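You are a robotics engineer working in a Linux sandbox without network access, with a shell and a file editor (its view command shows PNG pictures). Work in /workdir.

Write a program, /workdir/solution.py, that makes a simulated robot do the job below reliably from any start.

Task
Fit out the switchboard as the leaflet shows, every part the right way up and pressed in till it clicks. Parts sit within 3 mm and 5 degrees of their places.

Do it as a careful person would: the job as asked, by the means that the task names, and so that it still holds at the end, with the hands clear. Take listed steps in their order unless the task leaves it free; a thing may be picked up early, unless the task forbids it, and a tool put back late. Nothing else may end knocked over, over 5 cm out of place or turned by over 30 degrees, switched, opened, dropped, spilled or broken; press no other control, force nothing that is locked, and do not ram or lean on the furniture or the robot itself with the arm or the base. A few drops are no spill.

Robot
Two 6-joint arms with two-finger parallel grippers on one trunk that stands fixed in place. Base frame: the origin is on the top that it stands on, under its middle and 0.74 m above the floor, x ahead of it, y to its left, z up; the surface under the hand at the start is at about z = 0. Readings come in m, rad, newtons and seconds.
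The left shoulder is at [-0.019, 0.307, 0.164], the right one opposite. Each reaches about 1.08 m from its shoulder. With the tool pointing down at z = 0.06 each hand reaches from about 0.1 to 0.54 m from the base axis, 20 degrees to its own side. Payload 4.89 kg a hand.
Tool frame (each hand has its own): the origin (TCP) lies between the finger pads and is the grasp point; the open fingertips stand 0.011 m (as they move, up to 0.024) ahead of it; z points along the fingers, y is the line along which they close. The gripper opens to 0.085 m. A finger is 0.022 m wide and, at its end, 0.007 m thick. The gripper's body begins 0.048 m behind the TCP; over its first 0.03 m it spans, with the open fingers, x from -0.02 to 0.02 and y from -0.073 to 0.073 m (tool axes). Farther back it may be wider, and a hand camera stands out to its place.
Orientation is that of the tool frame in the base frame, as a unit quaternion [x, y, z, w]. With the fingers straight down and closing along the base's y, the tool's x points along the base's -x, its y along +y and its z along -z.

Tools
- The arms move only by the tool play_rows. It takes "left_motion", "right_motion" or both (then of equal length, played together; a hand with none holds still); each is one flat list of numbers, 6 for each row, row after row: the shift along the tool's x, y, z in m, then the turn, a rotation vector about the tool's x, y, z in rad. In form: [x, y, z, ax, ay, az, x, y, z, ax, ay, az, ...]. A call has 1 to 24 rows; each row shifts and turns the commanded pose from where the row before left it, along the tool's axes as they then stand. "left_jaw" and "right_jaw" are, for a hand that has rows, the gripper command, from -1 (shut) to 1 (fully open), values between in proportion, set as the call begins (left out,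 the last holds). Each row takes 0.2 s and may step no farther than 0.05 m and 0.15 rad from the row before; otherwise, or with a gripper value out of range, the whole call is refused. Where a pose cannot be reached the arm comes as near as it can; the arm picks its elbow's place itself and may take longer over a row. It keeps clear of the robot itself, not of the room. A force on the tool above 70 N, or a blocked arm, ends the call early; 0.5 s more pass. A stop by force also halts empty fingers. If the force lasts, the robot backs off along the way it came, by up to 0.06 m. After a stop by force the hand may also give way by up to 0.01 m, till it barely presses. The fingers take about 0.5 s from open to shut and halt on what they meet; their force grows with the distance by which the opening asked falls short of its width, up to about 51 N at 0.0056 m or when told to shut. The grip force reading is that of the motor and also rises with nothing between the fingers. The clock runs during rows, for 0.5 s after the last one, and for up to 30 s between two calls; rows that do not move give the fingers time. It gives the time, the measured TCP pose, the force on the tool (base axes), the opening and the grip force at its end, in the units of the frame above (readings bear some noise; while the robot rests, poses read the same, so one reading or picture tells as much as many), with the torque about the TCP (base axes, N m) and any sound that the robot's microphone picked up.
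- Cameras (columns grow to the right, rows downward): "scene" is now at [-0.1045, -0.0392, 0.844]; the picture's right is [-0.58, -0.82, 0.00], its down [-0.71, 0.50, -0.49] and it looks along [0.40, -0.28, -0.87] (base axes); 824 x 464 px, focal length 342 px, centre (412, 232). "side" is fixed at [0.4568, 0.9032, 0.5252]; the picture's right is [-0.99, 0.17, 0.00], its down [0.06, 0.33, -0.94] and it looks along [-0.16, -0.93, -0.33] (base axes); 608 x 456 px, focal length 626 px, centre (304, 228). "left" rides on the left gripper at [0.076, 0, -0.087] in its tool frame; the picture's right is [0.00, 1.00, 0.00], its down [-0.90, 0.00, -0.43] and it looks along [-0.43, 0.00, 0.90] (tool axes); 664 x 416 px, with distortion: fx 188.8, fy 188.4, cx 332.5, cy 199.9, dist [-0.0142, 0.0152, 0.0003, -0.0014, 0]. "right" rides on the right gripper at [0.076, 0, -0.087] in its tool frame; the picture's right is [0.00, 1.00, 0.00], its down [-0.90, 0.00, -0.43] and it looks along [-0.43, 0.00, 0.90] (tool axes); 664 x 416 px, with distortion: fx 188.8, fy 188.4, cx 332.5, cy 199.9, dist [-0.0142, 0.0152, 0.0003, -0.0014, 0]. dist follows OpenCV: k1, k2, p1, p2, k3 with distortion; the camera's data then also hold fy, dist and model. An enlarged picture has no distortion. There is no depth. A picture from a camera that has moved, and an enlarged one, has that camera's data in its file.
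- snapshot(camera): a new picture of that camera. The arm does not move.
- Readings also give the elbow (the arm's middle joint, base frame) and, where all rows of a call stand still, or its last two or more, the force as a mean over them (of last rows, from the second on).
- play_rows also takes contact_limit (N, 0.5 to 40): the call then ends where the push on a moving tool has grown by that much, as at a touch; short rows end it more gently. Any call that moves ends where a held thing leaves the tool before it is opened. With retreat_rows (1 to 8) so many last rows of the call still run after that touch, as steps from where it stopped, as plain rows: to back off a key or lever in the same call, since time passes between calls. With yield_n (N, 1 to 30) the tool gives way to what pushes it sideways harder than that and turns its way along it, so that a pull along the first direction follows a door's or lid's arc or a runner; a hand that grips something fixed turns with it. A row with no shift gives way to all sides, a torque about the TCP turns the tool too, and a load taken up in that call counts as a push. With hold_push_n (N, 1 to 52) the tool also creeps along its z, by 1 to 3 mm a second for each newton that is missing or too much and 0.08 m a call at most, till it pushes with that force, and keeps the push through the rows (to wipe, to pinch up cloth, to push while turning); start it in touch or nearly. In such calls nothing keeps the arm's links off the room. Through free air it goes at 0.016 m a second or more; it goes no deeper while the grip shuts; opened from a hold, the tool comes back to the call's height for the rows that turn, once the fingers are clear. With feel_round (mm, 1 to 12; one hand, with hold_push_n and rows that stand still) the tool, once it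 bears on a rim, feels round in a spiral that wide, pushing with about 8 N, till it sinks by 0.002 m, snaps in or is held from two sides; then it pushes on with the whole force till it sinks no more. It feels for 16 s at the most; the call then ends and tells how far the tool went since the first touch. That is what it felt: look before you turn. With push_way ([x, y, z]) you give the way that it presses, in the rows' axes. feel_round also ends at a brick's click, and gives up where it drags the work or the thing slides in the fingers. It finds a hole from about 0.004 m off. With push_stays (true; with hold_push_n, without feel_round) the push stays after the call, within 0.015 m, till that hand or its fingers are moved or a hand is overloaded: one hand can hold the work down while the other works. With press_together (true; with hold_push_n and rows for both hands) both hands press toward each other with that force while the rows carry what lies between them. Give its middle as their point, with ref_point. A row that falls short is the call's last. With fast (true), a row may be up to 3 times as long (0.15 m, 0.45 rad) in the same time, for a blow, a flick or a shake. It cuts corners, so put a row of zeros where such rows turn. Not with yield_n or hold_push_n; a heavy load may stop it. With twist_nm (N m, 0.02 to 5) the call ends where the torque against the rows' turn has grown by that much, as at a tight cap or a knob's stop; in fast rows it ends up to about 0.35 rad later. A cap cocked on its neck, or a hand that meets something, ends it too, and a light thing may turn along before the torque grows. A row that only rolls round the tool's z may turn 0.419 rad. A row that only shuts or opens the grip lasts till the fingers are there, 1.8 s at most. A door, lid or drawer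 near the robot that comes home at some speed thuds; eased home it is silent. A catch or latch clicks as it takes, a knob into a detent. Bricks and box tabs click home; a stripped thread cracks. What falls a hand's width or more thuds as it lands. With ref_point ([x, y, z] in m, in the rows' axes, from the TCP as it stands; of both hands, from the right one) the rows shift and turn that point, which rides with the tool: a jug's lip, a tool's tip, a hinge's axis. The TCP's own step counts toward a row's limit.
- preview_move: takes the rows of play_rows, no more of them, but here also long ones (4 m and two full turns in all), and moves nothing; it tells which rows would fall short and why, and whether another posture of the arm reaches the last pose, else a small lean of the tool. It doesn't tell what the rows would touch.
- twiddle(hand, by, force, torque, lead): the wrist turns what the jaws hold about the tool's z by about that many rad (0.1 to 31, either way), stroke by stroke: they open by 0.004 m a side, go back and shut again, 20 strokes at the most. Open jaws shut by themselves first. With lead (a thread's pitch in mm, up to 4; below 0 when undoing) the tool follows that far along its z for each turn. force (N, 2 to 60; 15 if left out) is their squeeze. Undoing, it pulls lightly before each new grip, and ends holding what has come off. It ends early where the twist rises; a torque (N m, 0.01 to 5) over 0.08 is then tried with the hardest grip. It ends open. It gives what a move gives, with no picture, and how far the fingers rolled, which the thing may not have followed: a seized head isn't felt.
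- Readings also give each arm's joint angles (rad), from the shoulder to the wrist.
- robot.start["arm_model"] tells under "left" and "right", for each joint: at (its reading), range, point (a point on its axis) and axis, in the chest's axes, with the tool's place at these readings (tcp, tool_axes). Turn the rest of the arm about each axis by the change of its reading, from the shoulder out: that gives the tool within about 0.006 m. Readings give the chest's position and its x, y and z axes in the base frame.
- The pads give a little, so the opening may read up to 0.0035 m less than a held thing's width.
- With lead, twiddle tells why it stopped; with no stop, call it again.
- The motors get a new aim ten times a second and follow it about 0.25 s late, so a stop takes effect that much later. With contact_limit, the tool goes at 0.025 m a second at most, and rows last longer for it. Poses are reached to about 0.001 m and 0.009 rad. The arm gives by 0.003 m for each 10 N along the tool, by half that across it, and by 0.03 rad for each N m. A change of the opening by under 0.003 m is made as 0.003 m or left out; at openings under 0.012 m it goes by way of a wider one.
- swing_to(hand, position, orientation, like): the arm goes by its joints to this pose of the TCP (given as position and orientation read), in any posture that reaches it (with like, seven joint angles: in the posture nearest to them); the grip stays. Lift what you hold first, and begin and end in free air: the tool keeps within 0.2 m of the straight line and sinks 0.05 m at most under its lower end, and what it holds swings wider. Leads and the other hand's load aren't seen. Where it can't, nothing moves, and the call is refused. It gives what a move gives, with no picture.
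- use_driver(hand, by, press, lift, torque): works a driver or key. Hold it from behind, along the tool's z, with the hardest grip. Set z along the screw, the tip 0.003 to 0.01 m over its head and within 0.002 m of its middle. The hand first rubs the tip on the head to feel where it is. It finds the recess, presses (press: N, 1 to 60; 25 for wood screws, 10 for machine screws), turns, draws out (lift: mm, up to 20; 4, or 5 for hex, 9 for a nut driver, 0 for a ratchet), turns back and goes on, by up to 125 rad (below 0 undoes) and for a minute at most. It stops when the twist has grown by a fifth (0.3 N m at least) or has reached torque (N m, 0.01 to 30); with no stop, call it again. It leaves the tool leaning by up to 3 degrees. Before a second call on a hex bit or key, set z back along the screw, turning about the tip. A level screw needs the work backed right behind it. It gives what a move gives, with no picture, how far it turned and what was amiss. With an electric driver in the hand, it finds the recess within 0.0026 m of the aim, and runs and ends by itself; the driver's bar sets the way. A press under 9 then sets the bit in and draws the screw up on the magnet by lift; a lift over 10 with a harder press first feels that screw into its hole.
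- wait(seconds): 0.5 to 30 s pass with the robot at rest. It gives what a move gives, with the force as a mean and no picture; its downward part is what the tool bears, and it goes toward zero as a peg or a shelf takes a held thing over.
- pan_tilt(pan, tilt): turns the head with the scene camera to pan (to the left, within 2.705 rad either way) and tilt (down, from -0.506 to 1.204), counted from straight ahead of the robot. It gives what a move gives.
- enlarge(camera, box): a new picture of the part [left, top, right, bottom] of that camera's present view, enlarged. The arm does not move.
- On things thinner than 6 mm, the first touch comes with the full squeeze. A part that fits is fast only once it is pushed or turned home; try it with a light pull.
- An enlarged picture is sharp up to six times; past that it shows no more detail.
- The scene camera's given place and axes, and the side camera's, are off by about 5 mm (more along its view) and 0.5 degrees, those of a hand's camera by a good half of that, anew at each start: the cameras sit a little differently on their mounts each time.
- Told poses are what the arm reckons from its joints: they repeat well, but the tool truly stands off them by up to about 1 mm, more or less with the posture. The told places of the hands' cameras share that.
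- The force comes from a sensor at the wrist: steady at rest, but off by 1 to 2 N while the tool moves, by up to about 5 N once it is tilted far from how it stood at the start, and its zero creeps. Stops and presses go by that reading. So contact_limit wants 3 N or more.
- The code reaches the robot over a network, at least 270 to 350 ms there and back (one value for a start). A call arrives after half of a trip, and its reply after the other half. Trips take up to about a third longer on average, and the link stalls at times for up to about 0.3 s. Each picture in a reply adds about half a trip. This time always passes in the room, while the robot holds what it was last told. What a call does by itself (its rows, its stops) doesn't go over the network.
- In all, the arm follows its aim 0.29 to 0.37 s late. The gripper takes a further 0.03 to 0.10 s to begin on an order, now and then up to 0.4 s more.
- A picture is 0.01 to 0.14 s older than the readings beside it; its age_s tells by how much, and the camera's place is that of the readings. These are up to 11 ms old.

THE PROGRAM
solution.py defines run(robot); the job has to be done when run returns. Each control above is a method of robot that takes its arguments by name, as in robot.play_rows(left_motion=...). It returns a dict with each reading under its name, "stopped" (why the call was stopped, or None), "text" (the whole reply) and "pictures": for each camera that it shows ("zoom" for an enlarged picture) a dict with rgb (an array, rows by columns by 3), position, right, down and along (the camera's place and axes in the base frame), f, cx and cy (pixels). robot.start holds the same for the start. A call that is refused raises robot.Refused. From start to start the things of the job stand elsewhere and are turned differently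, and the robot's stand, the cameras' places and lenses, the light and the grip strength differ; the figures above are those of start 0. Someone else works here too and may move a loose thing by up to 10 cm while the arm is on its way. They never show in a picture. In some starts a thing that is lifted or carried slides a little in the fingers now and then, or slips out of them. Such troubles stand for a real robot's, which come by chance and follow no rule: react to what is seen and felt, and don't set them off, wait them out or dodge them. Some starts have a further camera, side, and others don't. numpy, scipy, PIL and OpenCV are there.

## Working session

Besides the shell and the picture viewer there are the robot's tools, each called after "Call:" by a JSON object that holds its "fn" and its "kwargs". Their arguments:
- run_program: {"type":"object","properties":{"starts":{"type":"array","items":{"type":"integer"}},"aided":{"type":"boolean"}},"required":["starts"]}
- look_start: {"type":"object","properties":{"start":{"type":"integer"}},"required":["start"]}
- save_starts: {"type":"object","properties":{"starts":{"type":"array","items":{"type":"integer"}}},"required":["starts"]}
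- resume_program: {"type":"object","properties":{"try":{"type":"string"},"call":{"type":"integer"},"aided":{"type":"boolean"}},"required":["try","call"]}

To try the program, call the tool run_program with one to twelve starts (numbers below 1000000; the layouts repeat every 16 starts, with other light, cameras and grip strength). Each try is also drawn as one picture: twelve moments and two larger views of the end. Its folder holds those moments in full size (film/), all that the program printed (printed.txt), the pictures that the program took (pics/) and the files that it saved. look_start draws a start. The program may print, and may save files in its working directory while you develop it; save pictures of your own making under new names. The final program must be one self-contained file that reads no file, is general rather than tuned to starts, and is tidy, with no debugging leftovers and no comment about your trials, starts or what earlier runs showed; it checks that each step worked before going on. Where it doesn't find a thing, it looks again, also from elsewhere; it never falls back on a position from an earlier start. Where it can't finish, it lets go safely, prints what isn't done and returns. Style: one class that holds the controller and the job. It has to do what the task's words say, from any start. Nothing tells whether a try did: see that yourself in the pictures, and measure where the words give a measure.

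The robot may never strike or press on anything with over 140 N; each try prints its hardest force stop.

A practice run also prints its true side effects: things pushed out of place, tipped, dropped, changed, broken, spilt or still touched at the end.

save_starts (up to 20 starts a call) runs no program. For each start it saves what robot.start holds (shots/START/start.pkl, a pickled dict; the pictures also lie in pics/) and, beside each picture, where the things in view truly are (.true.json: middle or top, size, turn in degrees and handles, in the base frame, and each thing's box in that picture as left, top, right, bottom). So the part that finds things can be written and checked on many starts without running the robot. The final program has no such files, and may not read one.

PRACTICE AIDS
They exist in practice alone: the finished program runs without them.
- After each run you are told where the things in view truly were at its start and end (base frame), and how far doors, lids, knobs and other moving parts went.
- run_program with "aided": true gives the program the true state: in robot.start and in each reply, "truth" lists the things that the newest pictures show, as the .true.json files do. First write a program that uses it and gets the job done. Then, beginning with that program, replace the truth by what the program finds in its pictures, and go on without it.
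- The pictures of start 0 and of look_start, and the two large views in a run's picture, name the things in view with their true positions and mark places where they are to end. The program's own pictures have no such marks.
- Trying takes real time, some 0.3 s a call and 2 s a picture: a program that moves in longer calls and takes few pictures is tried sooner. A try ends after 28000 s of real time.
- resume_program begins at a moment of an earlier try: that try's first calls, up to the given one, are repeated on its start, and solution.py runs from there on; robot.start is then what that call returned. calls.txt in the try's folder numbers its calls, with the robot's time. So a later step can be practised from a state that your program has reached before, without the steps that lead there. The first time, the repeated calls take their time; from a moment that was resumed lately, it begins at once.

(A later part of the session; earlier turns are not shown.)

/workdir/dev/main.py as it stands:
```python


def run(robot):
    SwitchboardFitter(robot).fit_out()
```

View /workdir/tmp/a.png

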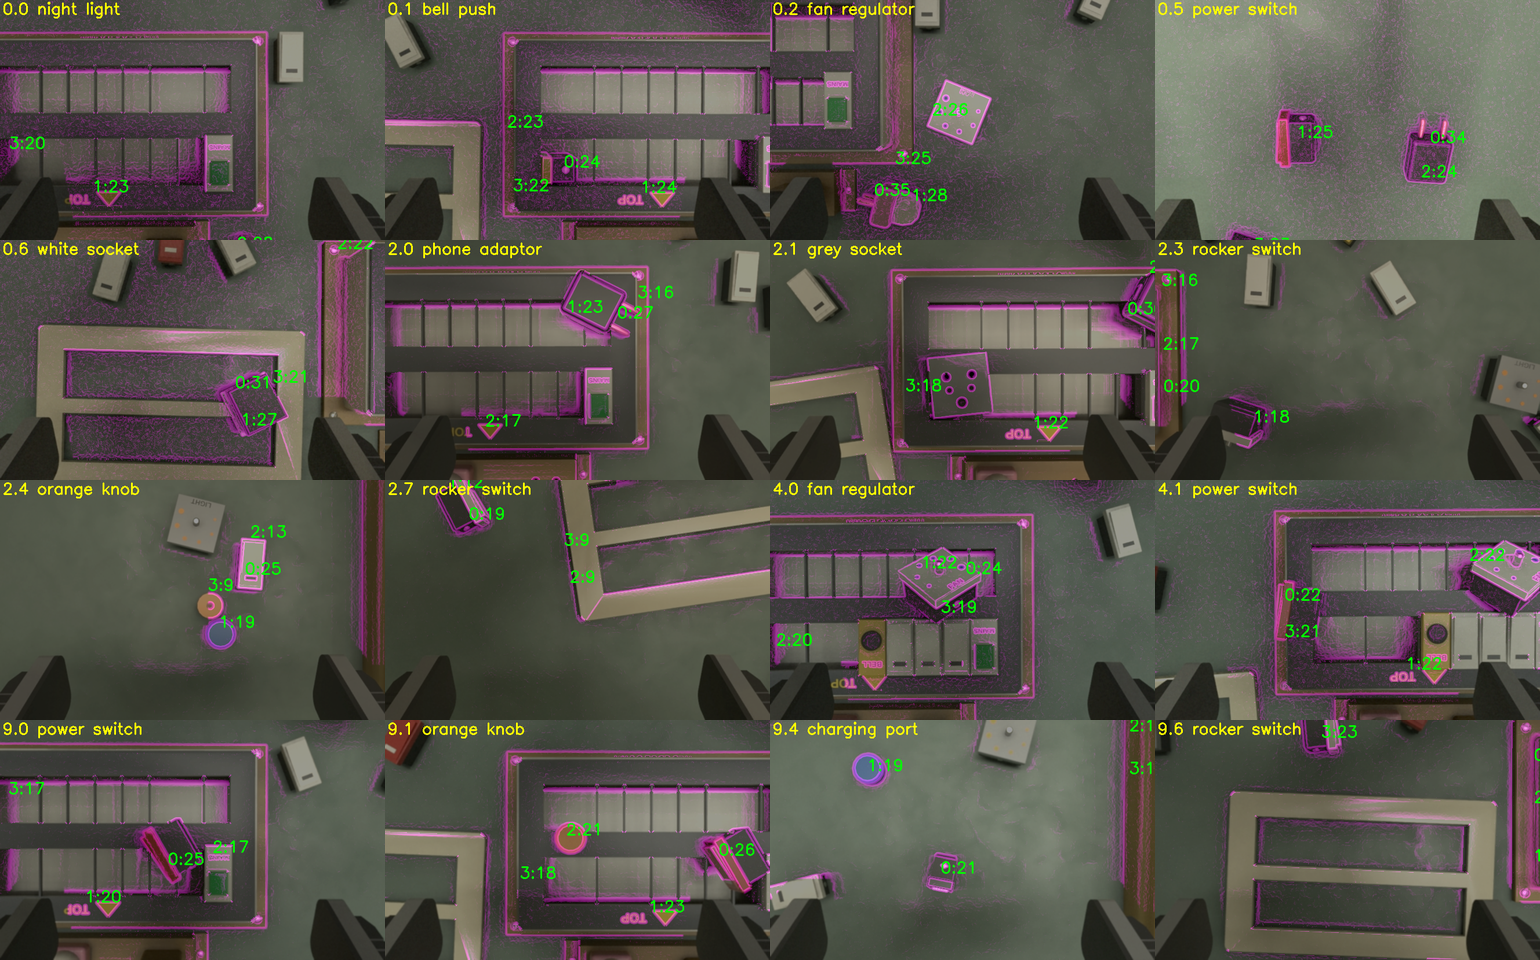

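```bash
cd /workdir; ls; ls dev; cat dev/build.sh; wc -l dev/*.py
```

```text
__pycache__
dev
mont.py
pics
runs
shots
solution.py
start0
tmp
an1.py
b1.py
b2.py
b3.py
b4.py
b5.py
b6.py
b7.py
b8.py
build.sh
c1.py
c2.py
core.py
ctx.sh
d1.py
detect.py
devtools.py
e1.py
e10.py
e2.py
e3.py
e4.py
e5.py
e6.py
e7.py
e8.py
e9.py
full.py
g1.py
job.py
job_026.py
job_028.py
job_old.py
kin.py
lg.sh
lib.py
lib2.py
m1.py
m10.py
m11.py
m2.py
m3.py
m4.py
m5.py
m6.py
m7.py
m8.py
m9.py
main.py
off.py
p1.py
p2.py
p3.py
p4.py
p5.py
p6.py
p7.py
p8.py
p9.py
parts.py
paths.py
paths_026.py
paths_028.py
probe1.py
q1.py
q2.py
q3.py
q4.py
q5.py
q6.py
q7.py
q8.py
r1.py
r10.py
r11.py
r12.py
r2.py
r3.py
r4.py
r5.py
r6.py
r7.py
r8.py
r9.py
robot0.py
s1.py
s2.py
s3.py
stray.py
sv.py
t1.py
t2.py
t3.py
xlib.py
#!/bin/bash
# usage: build.sh [tail file]  -> solution.py   (no argument: the final program, without the dev hooks)
cd /workdir/dev
if [ -z "$1" ]; then cat core.py parts.py detect.py paths.py job.py main.py | grep -vE 'self\.(note|show|save)\(' > ../solution.py; else cat core.py parts.py detect.py paths.py job.py devtools.py $1 > ../solution.py; fi
python3 -m py_compile ../solution.py
    29 dev/an1.py
    10 dev/b1.py
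    30 dev/b2.py
    10 dev/b3.py
    16 dev/b4.py
    10 dev/b5.py
    30 dev/b6.py
    12 dev/b7.py
    23 dev/b8.py
    33 dev/c1.py
    12 dev/c2.py
   280 dev/core.py
    25 dev/d1.py
   197 dev/detect.py
    29 dev/devtools.py
    26 dev/e1.py
    19 dev/e10.py
    23 dev/e2.py
    31 dev/e3.py
    15 dev/e4.py
    15 dev/e5.py
    16 dev/e6.py
    16 dev/e7.py
    33 dev/e8.py
    51 dev/e9.py
     2 dev/full.py
    27 dev/g1.py
   628 dev/job.py
   465 dev/job_026.py
   588 dev/job_028.py
   281 dev/job_old.py
    13 dev/kin.py
     4 dev/lib.py
     4 dev/lib2.py
    29 dev/m1.py
    11 dev/m10.py
    11 dev/m11.py
    16 dev/m2.py
    11 dev/m3.py
    10 dev/m4.py
    39 dev/m5.py
    33 dev/m6.py
    12 dev/m7.py
    13 dev/m8.py
     6 dev/m9.py
     4 dev/main.py
    82 dev/off.py
    23 dev/p1.py
    29 dev/p2.py
    16 dev/p3.py
    17 dev/p4.py
    24 dev/p5.py
    23 dev/p6.py
    10 dev/p7.py
    16 dev/p8.py
    16 dev/p9.py
   190 dev/parts.py
   267 dev/paths.py
   250 dev/paths_026.py
   266 dev/paths_028.py
    28 dev/probe1.py
     6 dev/q1.py
     9 dev/q2.py
    13 dev/q3.py
    15 dev/q4.py
     4 dev/q5.py
     8 dev/q6.py
    17 dev/q7.py
    13 dev/q8.py
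    35 dev/r1.py
    13 dev/r10.py
    21 dev/r11.py
    21 dev/r12.py
    11 dev/r2.py
    20 dev/r3.py
    18 dev/r4.py
    31 dev/r5.py
    24 dev/r6.py
    12 dev/r7.py
    21 dev/r8.py
    11 dev/r9.py
    30 dev/robot0.py
    15 dev/s1.py
    10 dev/s2.py
    17 dev/s3.py
   123 dev/stray.py
    21 dev/sv.py
    15 dev/t1.py
    12 dev/t2.py
    10 dev/t3.py
    76 dev/xlib.py
  5107 total
```

```bash
cd /workdir/dev; cat core.py parts.py
```

```text
from itertools import islice
from types import SimpleNamespace as Record

import cv2
import numpy as np
from scipy.optimize import least_squares
from scipy.spatial.transform import Rotation

MM = 0.001
EX, EY, EZ = np.eye(3)


# ---------------------------------------------------------------- geometry

def unit(v):
    return v / np.maximum(np.linalg.norm(v, axis=-1, keepdims=True), 1e-12)


def wrap(angle, period=2 * np.pi):
    return (angle + period / 2) % period - period / 2


def rigid(shift=(0, 0, 0), turn=(0, 0, 0)):
    """The 4 x 4 pose with this shift and this rotation vector."""
    pose = np.eye(4)
    pose[:3, :3] = cv2.Rodrigues(np.array(turn, float))[0]
    pose[:3, 3] = shift
    return pose


def flat(x, y, z, yaw=0.0):
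    return rigid((x, y, z), (0, 0, yaw))


def inverse(pose):
    back = np.eye(4)
    back[:3, :3] = pose[:3, :3].T
    back[:3, 3] = -pose[:3, :3].T @ pose[:3, 3]
    return back


def twist(pose):
    """Shift and rotation vector of a pose, as six numbers."""
    return np.r_[pose[:3, 3], Rotation.from_matrix(pose[:3, :3]).as_rotvec()]


def apply(pose, points):
    return np.asarray(points, float) @ pose[:3, :3].T + pose[:3, 3]


def yaw_of(pose):
    return np.arctan2(pose[1, 0], pose[0, 0])


def project(view, points):
    local = apply(inverse(view.pose), points)
    return view.f * local[..., :2] / np.maximum(local[..., 2:], 1e-3) + view.centre


def back_project(view, pixels, height):
    """Where the rays of these pixels meet the level plane at this height."""
    slopes = (np.asarray(pixels, float) - view.centre) / view.f
    rays = np.concatenate([slopes, np.ones_like(slopes[..., :1])], -1) @ view.pose[:3, :3].T
    eye = view.pose[:3, 3]
    return eye + rays * (height - eye[2]) / np.minimum(rays[..., 2:], -1e-3)


def sample(image, pixels):
    """Bilinear samples of an image at an (n, m, 2) array of pixels."""
    return cv2.remap(image, pixels.astype(np.float32), None, cv2.INTER_LINEAR,
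                     borderMode=cv2.BORDER_REPLICATE)


def hidden(points, eye, solids, grow=0.0):
    """Which points lie behind one of the solids, each a (pose, rows of low and high corner)."""
    result = np.zeros(len(points), bool)
    for pose, boxes in solids:
        back = inverse(pose)
        start = apply(back, points)[:, None]
        way = apply(back, eye) - start
        way[np.abs(way) < 1e-9] = 1e-9
        low, high = (boxes[:, :3] - grow - start) / way, (boxes[:, 3:] + grow - start) / way
        enter, leave = np.minimum(low, high).max(-1), np.maximum(low, high).min(-1)
        result |= ((enter < leave) & (leave > 0) & (enter < 1)).any(1)
    return result


# ------------------------------------------------------------- edge models
# An edge model is an array of samples. Each row holds a point, the edge's direction, the
# normals of the two faces that meet there, the radius that rounds it, the length it stands
# for and whether the picture has to brighten (1) or darken (-1) outward across it. The
# builders take millimetres.

def edge(start, end, face, side, radius=0.0, step=2.0, contrast=0):
    start, end, face, side = (np.array(v, float) for v in (start, end, face, side))
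    length = np.linalg.norm(end - start)
    count = max(1, int(length / step))
    points = start + np.outer((np.arange(count) + 0.5) / count, end - start) - radius * (face + side)
    rest = np.r_[unit(end - start), face, side, radius * MM, length / count * MM, contrast]
    return np.c_[points * MM, np.tile(rest, (count, 1))]


def outline(x, y, width, length, z, face=1, inward=False, corner=0.6, **style):
    """The four level edges of a block's top (face 1) or bottom (-1), or of a window."""
    rows = []
    for side, along, reach, span in ((EX, EY, width, length), (EY, EX, length, width)):
        for sign in (1, -1):
            middle, half = np.array([x, y, z]) + sign * side * reach / 2, along * (span / 2 - corner)
            rows.append(edge(middle - half, middle + half, face * EZ,
                             -sign * side if inward else sign * side, **style))
    return np.vstack(rows)


def uprights(x, y, width, length, low, high, radius=0.0, step=2.0):
    return np.vstack([edge((x + i * width / 2, y + j * length / 2, low),
                           (x + i * width / 2, y + j * length / 2, high), i * EX, j * EY, radius, step)
                      for i in (1, -1) for j in (1, -1)])


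def circle(x, y, z, radius, face=1):
    """The top (face 1) or bottom (-1) rim of an upright cylinder, or a painted dot."""
    count = int(np.clip(4 * radius, 8, 40))
    angles = 2 * np.pi * np.arange(count) / count
    out = np.c_[np.cos(angles), np.sin(angles), np.zeros(count)]
    return np.c_[((x, y, z) + radius * out) * MM, np.cross(EZ, out), np.tile(face * EZ, (count, 1)), out,
                 np.tile((0, min(2 * np.pi / count, 0.35) * radius * MM, 0), (count, 1))]


def flanks(x, y, low, high, radius):
    """The two lines along which an upright cylinder is seen against its background."""
    ends, none = ((x, y, low), (x, y, high)), np.zeros(3)
    return np.vstack([edge(*ends, none, none, radius, 1.0), edge(*ends[::-1], none, none, radius, 1.0)])


def dome(z, radius):
    """The line along which the upper half of a ball is seen against its background."""
    rows = circle(0, 0, z, radius)
    rows[:, :3], rows[:, 6:12], rows[:, 12] = z * MM * EZ, np.r_[0, 0, 0, EZ], radius * MM
    return rows


def block(x, y, width, length, low, high):
    return np.array([x - width / 2, y - length / 2, low, x + width / 2, y + length / 2, high]) * MM


def visible_edges(view, model, pose, solids=()):
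    """The samples of a model that a view shows: points in the model's frame, pixels, outward normals."""
    eye = apply(inverse(pose), view.pose[:3, 3])
    points, along, face, side = (model.edges[:, i:i + 3] for i in (0, 3, 6, 9))
    sight = unit(eye - points)
    facing, siding = (face * sight).sum(1), (side * sight).sum(1)
    round_flank = ~face.any(1)
    across = unit(np.cross(along, sight))
    inward = (across * (face + side)).sum(1) < 0
    across[inward] *= -1
    along = np.where(inward[:, None], -along, along)
    crease = (facing > 0) & (siding > 0)
    points = points + model.edges[:, 12:13] * np.where(crease[:, None], unit(face + side), across)
    keep = np.where(round_flank, ~inward, (facing > 0.08) | (siding > 0.15))
    keep &= np.abs((along * sight).sum(1)) < 0.93
    keep &= ~(crease & (np.minimum(facing, siding) < 0.04))
    keep[keep] = ~hidden(points[keep] + sight[keep] * MM, eye, [(np.eye(4), model.inner)], -0.3 * MM)
    world = apply(pose, points)
    pixels = project(view, world)
    size = np.array(view.image.shape[1::-1])
    keep &= ((pixels > 4) & (pixels < size - 5)).all(1)
    keep[keep] = ~hidden(world[keep], view.pose[:3, 3], list(solids) + view.solids, 0.8 * MM)
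    points, world, pixels = points[keep], world[keep], pixels[keep]
    stride = project(view, world + (along[keep] * model.edges[keep, 13:14]) @ pose[:3, :3].T) - pixels
    trust = np.where(crease[keep] & (model.edges[keep, 12] > 0), 0.25, 1.0)
    scale = view.f / apply(inverse(view.pose), world)[:, 2]
    return Record(points=points, pixels=pixels, stride=stride, trust=trust, scale=scale, keep=keep,
                  normal=unit(stride[:, ::-1] * (-1, 1)), contrast=model.edges[keep, 14:])


def edge_strength(view, seen, reach):
    """Colour gradient across each seen edge sample, at each whole pixel within the reach."""
    offsets = np.arange(-reach - 1, reach + 2)
    line = seen.pixels[:, None] + offsets[:, None] * seen.normal[:, None]
    profile = np.mean([sample(view.image, line + share * seen.stride[:, None])
                       for share in (-0.4, -0.2, 0, 0.2, 0.4)], 0)
    rise = profile[:, 2:] - profile[:, :-2]
    slope = np.linalg.norm(rise, axis=-1) * (rise.sum(-1) * seen.contrast >= 0)
    return slope * 110 / (cv2.dilate(profile[:, 1:-1].mean(-1), np.ones((1, 13))) + 30)


def match_edges(view, model, pose, solids, reach):
    """Pair the model's visible samples with the picture's edges within the reach (metres)."""
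    seen = visible_edges(view, model, pose, solids)
    if len(seen.points) == 0:
        seen.found, seen.weight = seen.pixels, seen.trust
        return seen
    limit = np.maximum(reach * seen.scale, 1.5)
    span = int(limit.max()) + 2
    strength = edge_strength(view, seen, span)
    offsets = np.arange(-span + 1, span)
    left, middle, right = strength[:, :-2], strength[:, 1:-1], strength[:, 2:]
    peaks = (middle >= left) & (middle > right) & (np.abs(offsets) <= limit[:, None] + 0.5)
    merit = peaks * middle * np.exp(-(offsets / limit[:, None]) ** 2)
    best, rows = merit.argmax(1), np.arange(len(merit))
    left, middle, right = left[rows, best], middle[rows, best], right[rows, best]
    shift = offsets[best] + 0.5 * (left - right) / np.minimum(left - 2 * middle + right, -1e-6)
    clear = merit[rows, best] > 0
    seen.found = seen.pixels + np.where(clear, shift, 0)[:, None] * seen.normal
    seen.weight = clear * seen.trust * np.clip((middle - 2.5) / 6, 0, 1)
    return seen


def edge_errors(view, seen, pose):
    """Distance in metres of each matched sample from its edge in the picture."""
    return ((project(view, apply(pose, seen.points)) - seen.found) * seen.normal).sum(1) / seen.scale


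def edge_slopes(view, seen, pose):
    """How each sample's distance changes with a small shift and turn in the model's frame."""
    slopes = (seen.pixels - view.centre) / view.f
    push = np.c_[seen.normal, -(slopes * seen.normal).sum(1)] @ view.pose[:3, :3].T @ pose[:3, :3]
    return np.c_[push, np.cross(seen.points, push)]


def search_poses(view, model, pose, solids, moves, slack=0.15 * MM, most=1):
    """Of many small moves in the model's frame, take those that lay most edges on edges."""
    seen = visible_edges(view, model, pose, solids)
    if len(seen.points) < 8:
        return [pose]
    slopes = (edge_slopes(view, seen, pose).T * seen.scale).astype(np.float32)
    span = min(int(np.abs(moves[::len(moves) // 500 + 1] @ slopes).max()) + 2, 150)
    strength = np.tanh(np.maximum(edge_strength(view, seen, span) - 2, 0) / 12).astype(np.float32)
    strength = cv2.dilate(strength, np.ones((1, 2 * int(slack * np.median(seen.scale) + 0.5) + 1)))
    some = np.arange(0, len(strength), len(strength) // 300 + 1)
    scores = np.concatenate([
        strength[some, np.clip(batch.astype(np.float32) @ slopes[:, some] + span + 0.5, 0, 2 * span).astype(int)]
        @ seen.trust[some] for batch in np.array_split(moves, len(moves) // 4000 + 1)])
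    best = []
    for move in moves[np.argsort(-scores)[:300]]:
        if len(best) < most and all(np.std((move - other) @ slopes / seen.scale) > 2 * slack for other in best):
            best.append(move)
    return [pose @ rigid(move[:3], move[3:]) for move in best]


def search_pose(view, model, pose, solids, moves):
    return search_poses(view, model, pose, solids, moves)[0]


def move_grid(*ranges):
    """All combinations of moves; each range is (direction as six numbers, extent, step)."""
    steps = [np.arange(-round(extent / step), round(extent / step) + 1) * step for _, extent, step in ranges]
    amounts = np.stack(np.meshgrid(*steps), -1).reshape(-1, len(ranges))
    return amounts @ np.array([direction for direction, _, _ in ranges], float)


def refine_pose(views, model, pose, spread, solids=(), reaches=(0.9, 0.6, 0.4, 0.35), prior=None):
    """Fit a pose to the edges in the views; spread is the prior's deviation in the model's frame."""
    prior = pose if prior is None else prior
    stiffness = np.diag(1 / np.square(spread))
    support = count = 0
    for reach in reaches:
        matches = [(view, match_edges(view, model, pose, solids, reach * MM)) for view in views]
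        matches = [(view, seen) for view, seen in matches if len(seen.points)]
        if not matches:
            return Record(pose=pose, support=0.0, count=0)
        weight = np.concatenate([seen.weight for _, seen in matches])
        slopes = np.vstack([edge_slopes(view, seen, pose) for view, seen in matches])
        grain = np.concatenate([np.maximum(0.3 * reach * MM, 0.4 / seen.scale) for _, seen in matches])
        for _ in range(4):
            errors = np.concatenate([edge_errors(view, seen, pose) for view, seen in matches])
            robust = weight / (1 + (errors / grain) ** 2) / (3 * grain) ** 2
            step = np.linalg.solve(slopes.T * robust @ slopes + stiffness,
                                   -slopes.T @ (robust * errors) - stiffness @ twist(inverse(prior) @ pose))
            pose = pose @ rigid(step[:3], step[3:])
        count = sum(seen.trust.sum() for _, seen in matches)
        support = (weight * (np.abs(errors) < 2 * grain)).sum() / count
    return Record(pose=pose, support=support, count=count)


def rectify(view, pose, half_width, half_length, pitch):
    """The picture as it lies on the x-y plane of a pose: x to the right, y upward."""
    xs, ys = np.arange(-half_width, half_width, pitch), np.arange(half_length, -half_length, -pitch)
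    grid = np.stack([*np.meshgrid(xs + pitch / 2, ys - pitch / 2), np.zeros((len(ys), len(xs)))], -1)
    return sample(view.image, project(view, apply(pose, grid)))


# --------------------------------------------------------------- the parts
# A part's frame has its origin under its middle, x along the rows and y toward its top.
# A paint is the log of brightness, of red over green and of blue over green, less the table's.

PAINTS = {
    'table': (0, 0, 0), 'white': (0.75, 0.14, 0.04), 'cream': (0.65, 0.16, -0.07),
    'grey': (0.33, 0.12, 0.09), 'slate': (0.07, 0.1, 0.11), 'dark': (-0.45, 0.12, 0.09),
    'black': (-1.0, 0.12, 0.09), 'red': (0.0, 1.0, 0.02),
    'yellow': (0.31, 0.29, -0.8), 'green': (-0.18, -0.9, -0.67), 'blue': (0.07, -0.28, 0.52),
    'orange': (0.12, 0.62, -1.0), 'pink': (0.2, 0.49, 0.12),
}
UNIT = 22.37
ROW_Y = 30
FRAME_TOP = 14
FACE_LOW, FACE_TOP = 22, 30
PIN_LENGTH = 16
KNOB_BORE = 3.3
NO_EDGES = np.zeros((0, 15))


def dot(paint, x, y, z, radius):
    edges = circle(x, y, z, radius)
    return Record(paint=paint, corners=edges[:, :3], edges=edges)


def patch(paint, x, y, z, width, length, edges=None, **style):
    corners = np.array([(x + i * width / 2, y + j * length / 2, z)
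                        for i, j in ((1, 1), (-1, 1), (-1, -1), (1, -1))]) * MM
    return Record(paint=paint, corners=corners,
                  edges=outline(x, y, width, length, z, **style) if edges is None else edges)


def lettering(paint, y, width):
    return patch(paint, 0, y, FACE_TOP, width, 2, NO_EDGES)


def make_kind(family, size, marks, edges=(), inner=(), turns=2, underside=()):
    """A kind of part. Its first mark is its face; turns is how many ways that outline fits."""
    edges, inner = np.vstack([mark.edges for mark in marks] + list(edges)), np.array(inner)
    return Record(family=family, size=np.array(size) * MM, marks=marks, turns=turns, inner=inner, edges=edges,
                  all_round=Record(edges=np.vstack([edges, *underside]), inner=inner))


def make_module(units, paint, marks, edges=(), inner=(), height=FACE_TOP):
    width = units * UNIT - 0.6
    body = width - 1.9
    edges = [*edges, outline(0, 0, width, 45, FACE_LOW, -1, radius=0.6),
             uprights(0, 0, width, 45, FACE_LOW + 1, FACE_TOP - 1, 0.6),
             uprights(0, 0, body, 38, 3.5, FACE_LOW - 1), outline(0, 0, body, 38, 3, -1)]
    inner = [*inner, block(0, 0, width, 45, FACE_LOW, FACE_TOP), block(0, 0, body, 38, 3, FACE_LOW)]
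    face = patch(paint, 0, 0, FACE_TOP, width, 45, radius=0.6, contrast=paint == 'dark')
    return make_kind('module', (width, 45, height), [face, *marks], edges, inner, 2 * units,
                     [outline(0, 0, body - 2.6, 35.4, 0, -1)])


def make_switch(paint, bar):
    paddle = [edge((side * 9.05, -19, 33.8), (side * 9.05, 19, 31.3), EZ, side * EX) for side in (1, -1)]
    paddle.append(edge((-9, -19, 33.8), (9, -19, 33.8), EZ, -EY))
    return make_module(1, paint, [patch(bar, 0, 12.85, 31.7, 10, 3.6, corner=0.3, step=1)], paddle,
                       [block(0, y, 18.1, 9.5, FACE_TOP, 32.5 - y / 15) for y in (-14.25, -4.75, 4.75, 14.25)], 33.8)


def make_regulator(paint, dots, word):
    angles = np.radians(205 - 46 * np.arange(6))
    marks = [dot(dots, 17.25 * np.cos(angle), 17.25 * np.sin(angle), FACE_TOP, 1.2 + 0.25 * index)
             for index, angle in enumerate(angles)]
    return make_module(2, paint, [*marks, lettering('slate', -18.5, word)],
                       [circle(0, 0, 38.6, 2.9)], [block(0, 0, 5, 5, FACE_TOP, 39)], 40)


def make_socket(paint):
    return make_module(2, paint, [dot('dark', 0, 13, FACE_TOP, 3.7)] + [
        mark for side in (1, -1)
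        for mark in (dot('dark', side * 8.2, 3, FACE_TOP, 2.35), dot('black', side * 9.5, -7, FACE_TOP, 2.9))])


def make_knob(paint, radius):
    return make_kind('knob', (2 * radius, 2 * radius, 16), [dot(paint, 0, 0, 14, radius)],
                     [circle(0, 0, 16, radius - 2), flanks(0, 0, 1, 13, radius), circle(0, 0, 0, radius, -1)],
                     [block(0, 0, 1.4 * radius, 1.4 * radius, 0, 14)], 1, [circle(0, 0, 0, KNOB_BORE, -1)])


def make_plug(paint, width, length, high, marks, edges=(), inner=(), height=None):
    return make_kind('plug', (width, length, height or high),
                     [patch(paint, 0, 0, high, width, length, radius=4.3, corner=4.3, contrast=paint == 'dark'), *marks],
                     [uprights(0, 0, width, length, 4.3, high - 4.3, 4.3),
                      outline(0, 0, width, length, 0, -1, radius=4.3, corner=4.3), *edges],
                     [block(0, 0, width - 2.6, length - 2.6, 1.3, high - 1.3), *inner], 1,
                     [flanks(x, 0, 2 - PIN_LENGTH, -1, 2) for x in (-9.5, 9.5)])


def make_plate(paint, width, length, high, thick, windows, rail, marks=()):
    face = patch(paint, 0, 0, high, width, length, radius=0.5, corner=7, step=4)
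    holes = [patch('table', x, y, high, wide, long, inward=True, step=4) for x, y, wide, long in windows]
    far, end = windows[0][1] + windows[0][3] / 2, max(x + wide / 2 for x, _, wide, _ in windows)
    bars = [(0, 0, width, rail)]
    for side in (1, -1):
        bars += [(0, side * (far + length / 2) / 2, width, length / 2 - far),
                 (side * (end + width / 2) / 2, 0, width / 2 - end, length)]
    lower = [outline(x, y, wide, long, high - thick, -1, inward=True, step=4) for x, y, wide, long in windows]
    return make_kind('plate', (width, length, high), [face, *holes, *marks], lower,
                     [block(*bar, high - thick, high) for bar in bars], 2 if marks else 1)


def make_box():
    rim = patch('white', 0, 0, BOX_RIM, 244.6, 144.5, radius=0.9, corner=7, step=4, contrast=-1)
    edges = [outline(0, 0, 244.6, 144.5, 8, -1, corner=7, step=4, contrast=-1)]
    walls = [wall for side in (1, -1) for wall in (block(side * 120, 0, 4, 144, 0, BOX_RIM - 0.4),
                                                   block(0, side * 70, 244, 4, 0, BOX_RIM - 0.4))]
    return make_kind('box', (244, 144, BOX_RIM), [rim], edges, walls, 1)


def slots():
    """Each module of the leaflet, in its order, with its middle on the grid frame."""
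    for y, row in ((ROW_Y, TOP_ROW), (-ROW_Y, BOTTOM_ROW)):
        left = -4.5 * UNIT
        for name in row:
            width = UNIT * round(KINDS[name].size[0] / MM / UNIT)
            yield name, left + width / 2, y
            left += width


def make_frame():
    windows = []
    for name, x, y in slots():
        half = KINDS[name].size[0] / MM / 2 - 0.45
        left, right = max(x - half, -99.6), min(x + half, 99.6)
        windows.append(((left + right) / 2, y, right - left, 39))
    arrow = Record(paint='yellow', edges=NO_EDGES,
                   corners=np.array([(-10, 54, FRAME_TOP), (10, 54, FRAME_TOP), (0, 66, FRAME_TOP)]) * MM)
    return make_plate('slate', 240, 140, FRAME_TOP, 4, windows, 21, [arrow])


BOX_RIM = 54.2
TOP_ROW = ('pilot lamp', 'rocker switch', 'rocker switch', 'rocker switch', 'bell push',
           'fan regulator', 'dimmer')
BOTTOM_ROW = ('power switch', 'white socket', 'rocker switch', 'rocker switch', 'charging port',
              'power switch', 'grey socket')
KINDS = {
    'box': make_box(),
    'cover plate': make_plate('cream', 252, 152, 12, 6, [(0, y, 201.8, 46) for y in (ROW_Y, -ROW_Y)], 14),
    'rocker switch': make_switch('white', 'dark'),
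    'power switch': make_switch('red', 'white'),
    'pilot lamp': make_module(1, 'white', [patch('green', 0, 7.5, 32.5, 15, 19, radius=1, corner=1),
                                           lettering('slate', -13, 16)],
                              inner=[block(0, 7.5, 14, 18, FACE_TOP, 32.3)], height=32.5),
    'bell push': make_module(1, 'yellow', [dot('dark', 0, -6, 31.8, 8.45), lettering('slate', 13, 15)], height=33),
    'charging port': make_module(1, 'dark', [patch('white', 0, 5.4, 30.3, 14.4, 7.4, step=1),
                                             patch('blue', 0, 5.4, 30.3, 12.1, 5.1, step=1),
                                             lettering('white', -12, 12)]),
    'fan regulator': make_regulator('white', 'blue', 12),
    'dimmer': make_regulator('grey', 'orange', 18),
    'white socket': make_socket('white'),
    'grey socket': make_socket('grey'),
    'blue knob': make_knob('blue', 13.85),
    'orange knob': make_knob('orange', 11.9),
    'night light': make_plug('pink', 36, 34, 18.8, [patch('white', 0, 0, 26, 27, 27, NO_EDGES)],
                             [dome(27.5, 15), flanks(0, 0, 20, 27, 15), circle(0, 0, 18.8, 15, -1)],
                             [block(0, 0, *sides, 17, 33) for sides in ((21, 21), (27, 10), (10, 27))], 42.5),
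    'phone adaptor': make_plug('dark', 35.6, 21.5, 42.3, [patch('white', 0, 0, 42.3, 13.4, 6, step=1),
                                                          patch('dark', 0, 0, 42.3, 11.4, 4, NO_EDGES)]),
}
KINDS['grid frame'] = make_frame()


def make_step(name, place, hover, catch, proud, within_grasp=0, squareness=(20, 20, 12), spot=None, straddle=0):
    """A part's seat in the box; the heights over it to aim from, to let go under and to press from; how square
    it has to hang (mrad); where to press it, and how wide to keep the fingers for that."""
    spot = (0, 0, KINDS[name].size[2] / MM) if spot is None else spot
    return Record(name=name, kind=KINDS[name], shift=np.array(place) * MM, hover=hover * MM, catch=catch * MM,
                  proud=proud * MM, within_grasp=within_grasp * MM, squareness=np.array(squareness) / 1000, spot=np.array(spot) * MM,
                  straddle=straddle * MM)


def leaflet():
    """The steps of the leaflet in their order."""
    steps = [make_step('grid frame', (0, 0, 44), 25, 12, 3, 0, (8, 5, 2.5))]
    faces = {}
    for name, x, y in slots():
        faces[name] = np.array([x, y, 36 + FACE_TOP])
        style = dict(spot=(0, 0, FACE_TOP), straddle=16) if name in ('fan regulator', 'dimmer') else {}
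        steps.append(make_step(name, (x, y, 36), 37, 16, 17, 6, **style))
    return steps + [
        make_step('cover plate', (0, 0, 52), 17, 13, 6, 6, (12, 8, 2.5), (0, 3.5, 12)),
        make_step('blue knob', faces['fan regulator'] + (0, 0, 1), 22, 5, 6, 0, (20, 20, 999)),
        make_step('orange knob', faces['dimmer'] + (0, 0, 1), 22, 5, 6, 0, (20, 20, 999)),
        make_step('phone adaptor', faces['grey socket'] + (0, -7, 0), 28, 12, 12),
        make_step('night light', faces['white socket'] + (0, -7, 0), 28, 12, 12, spot=(0, 0, 42.5))]
```

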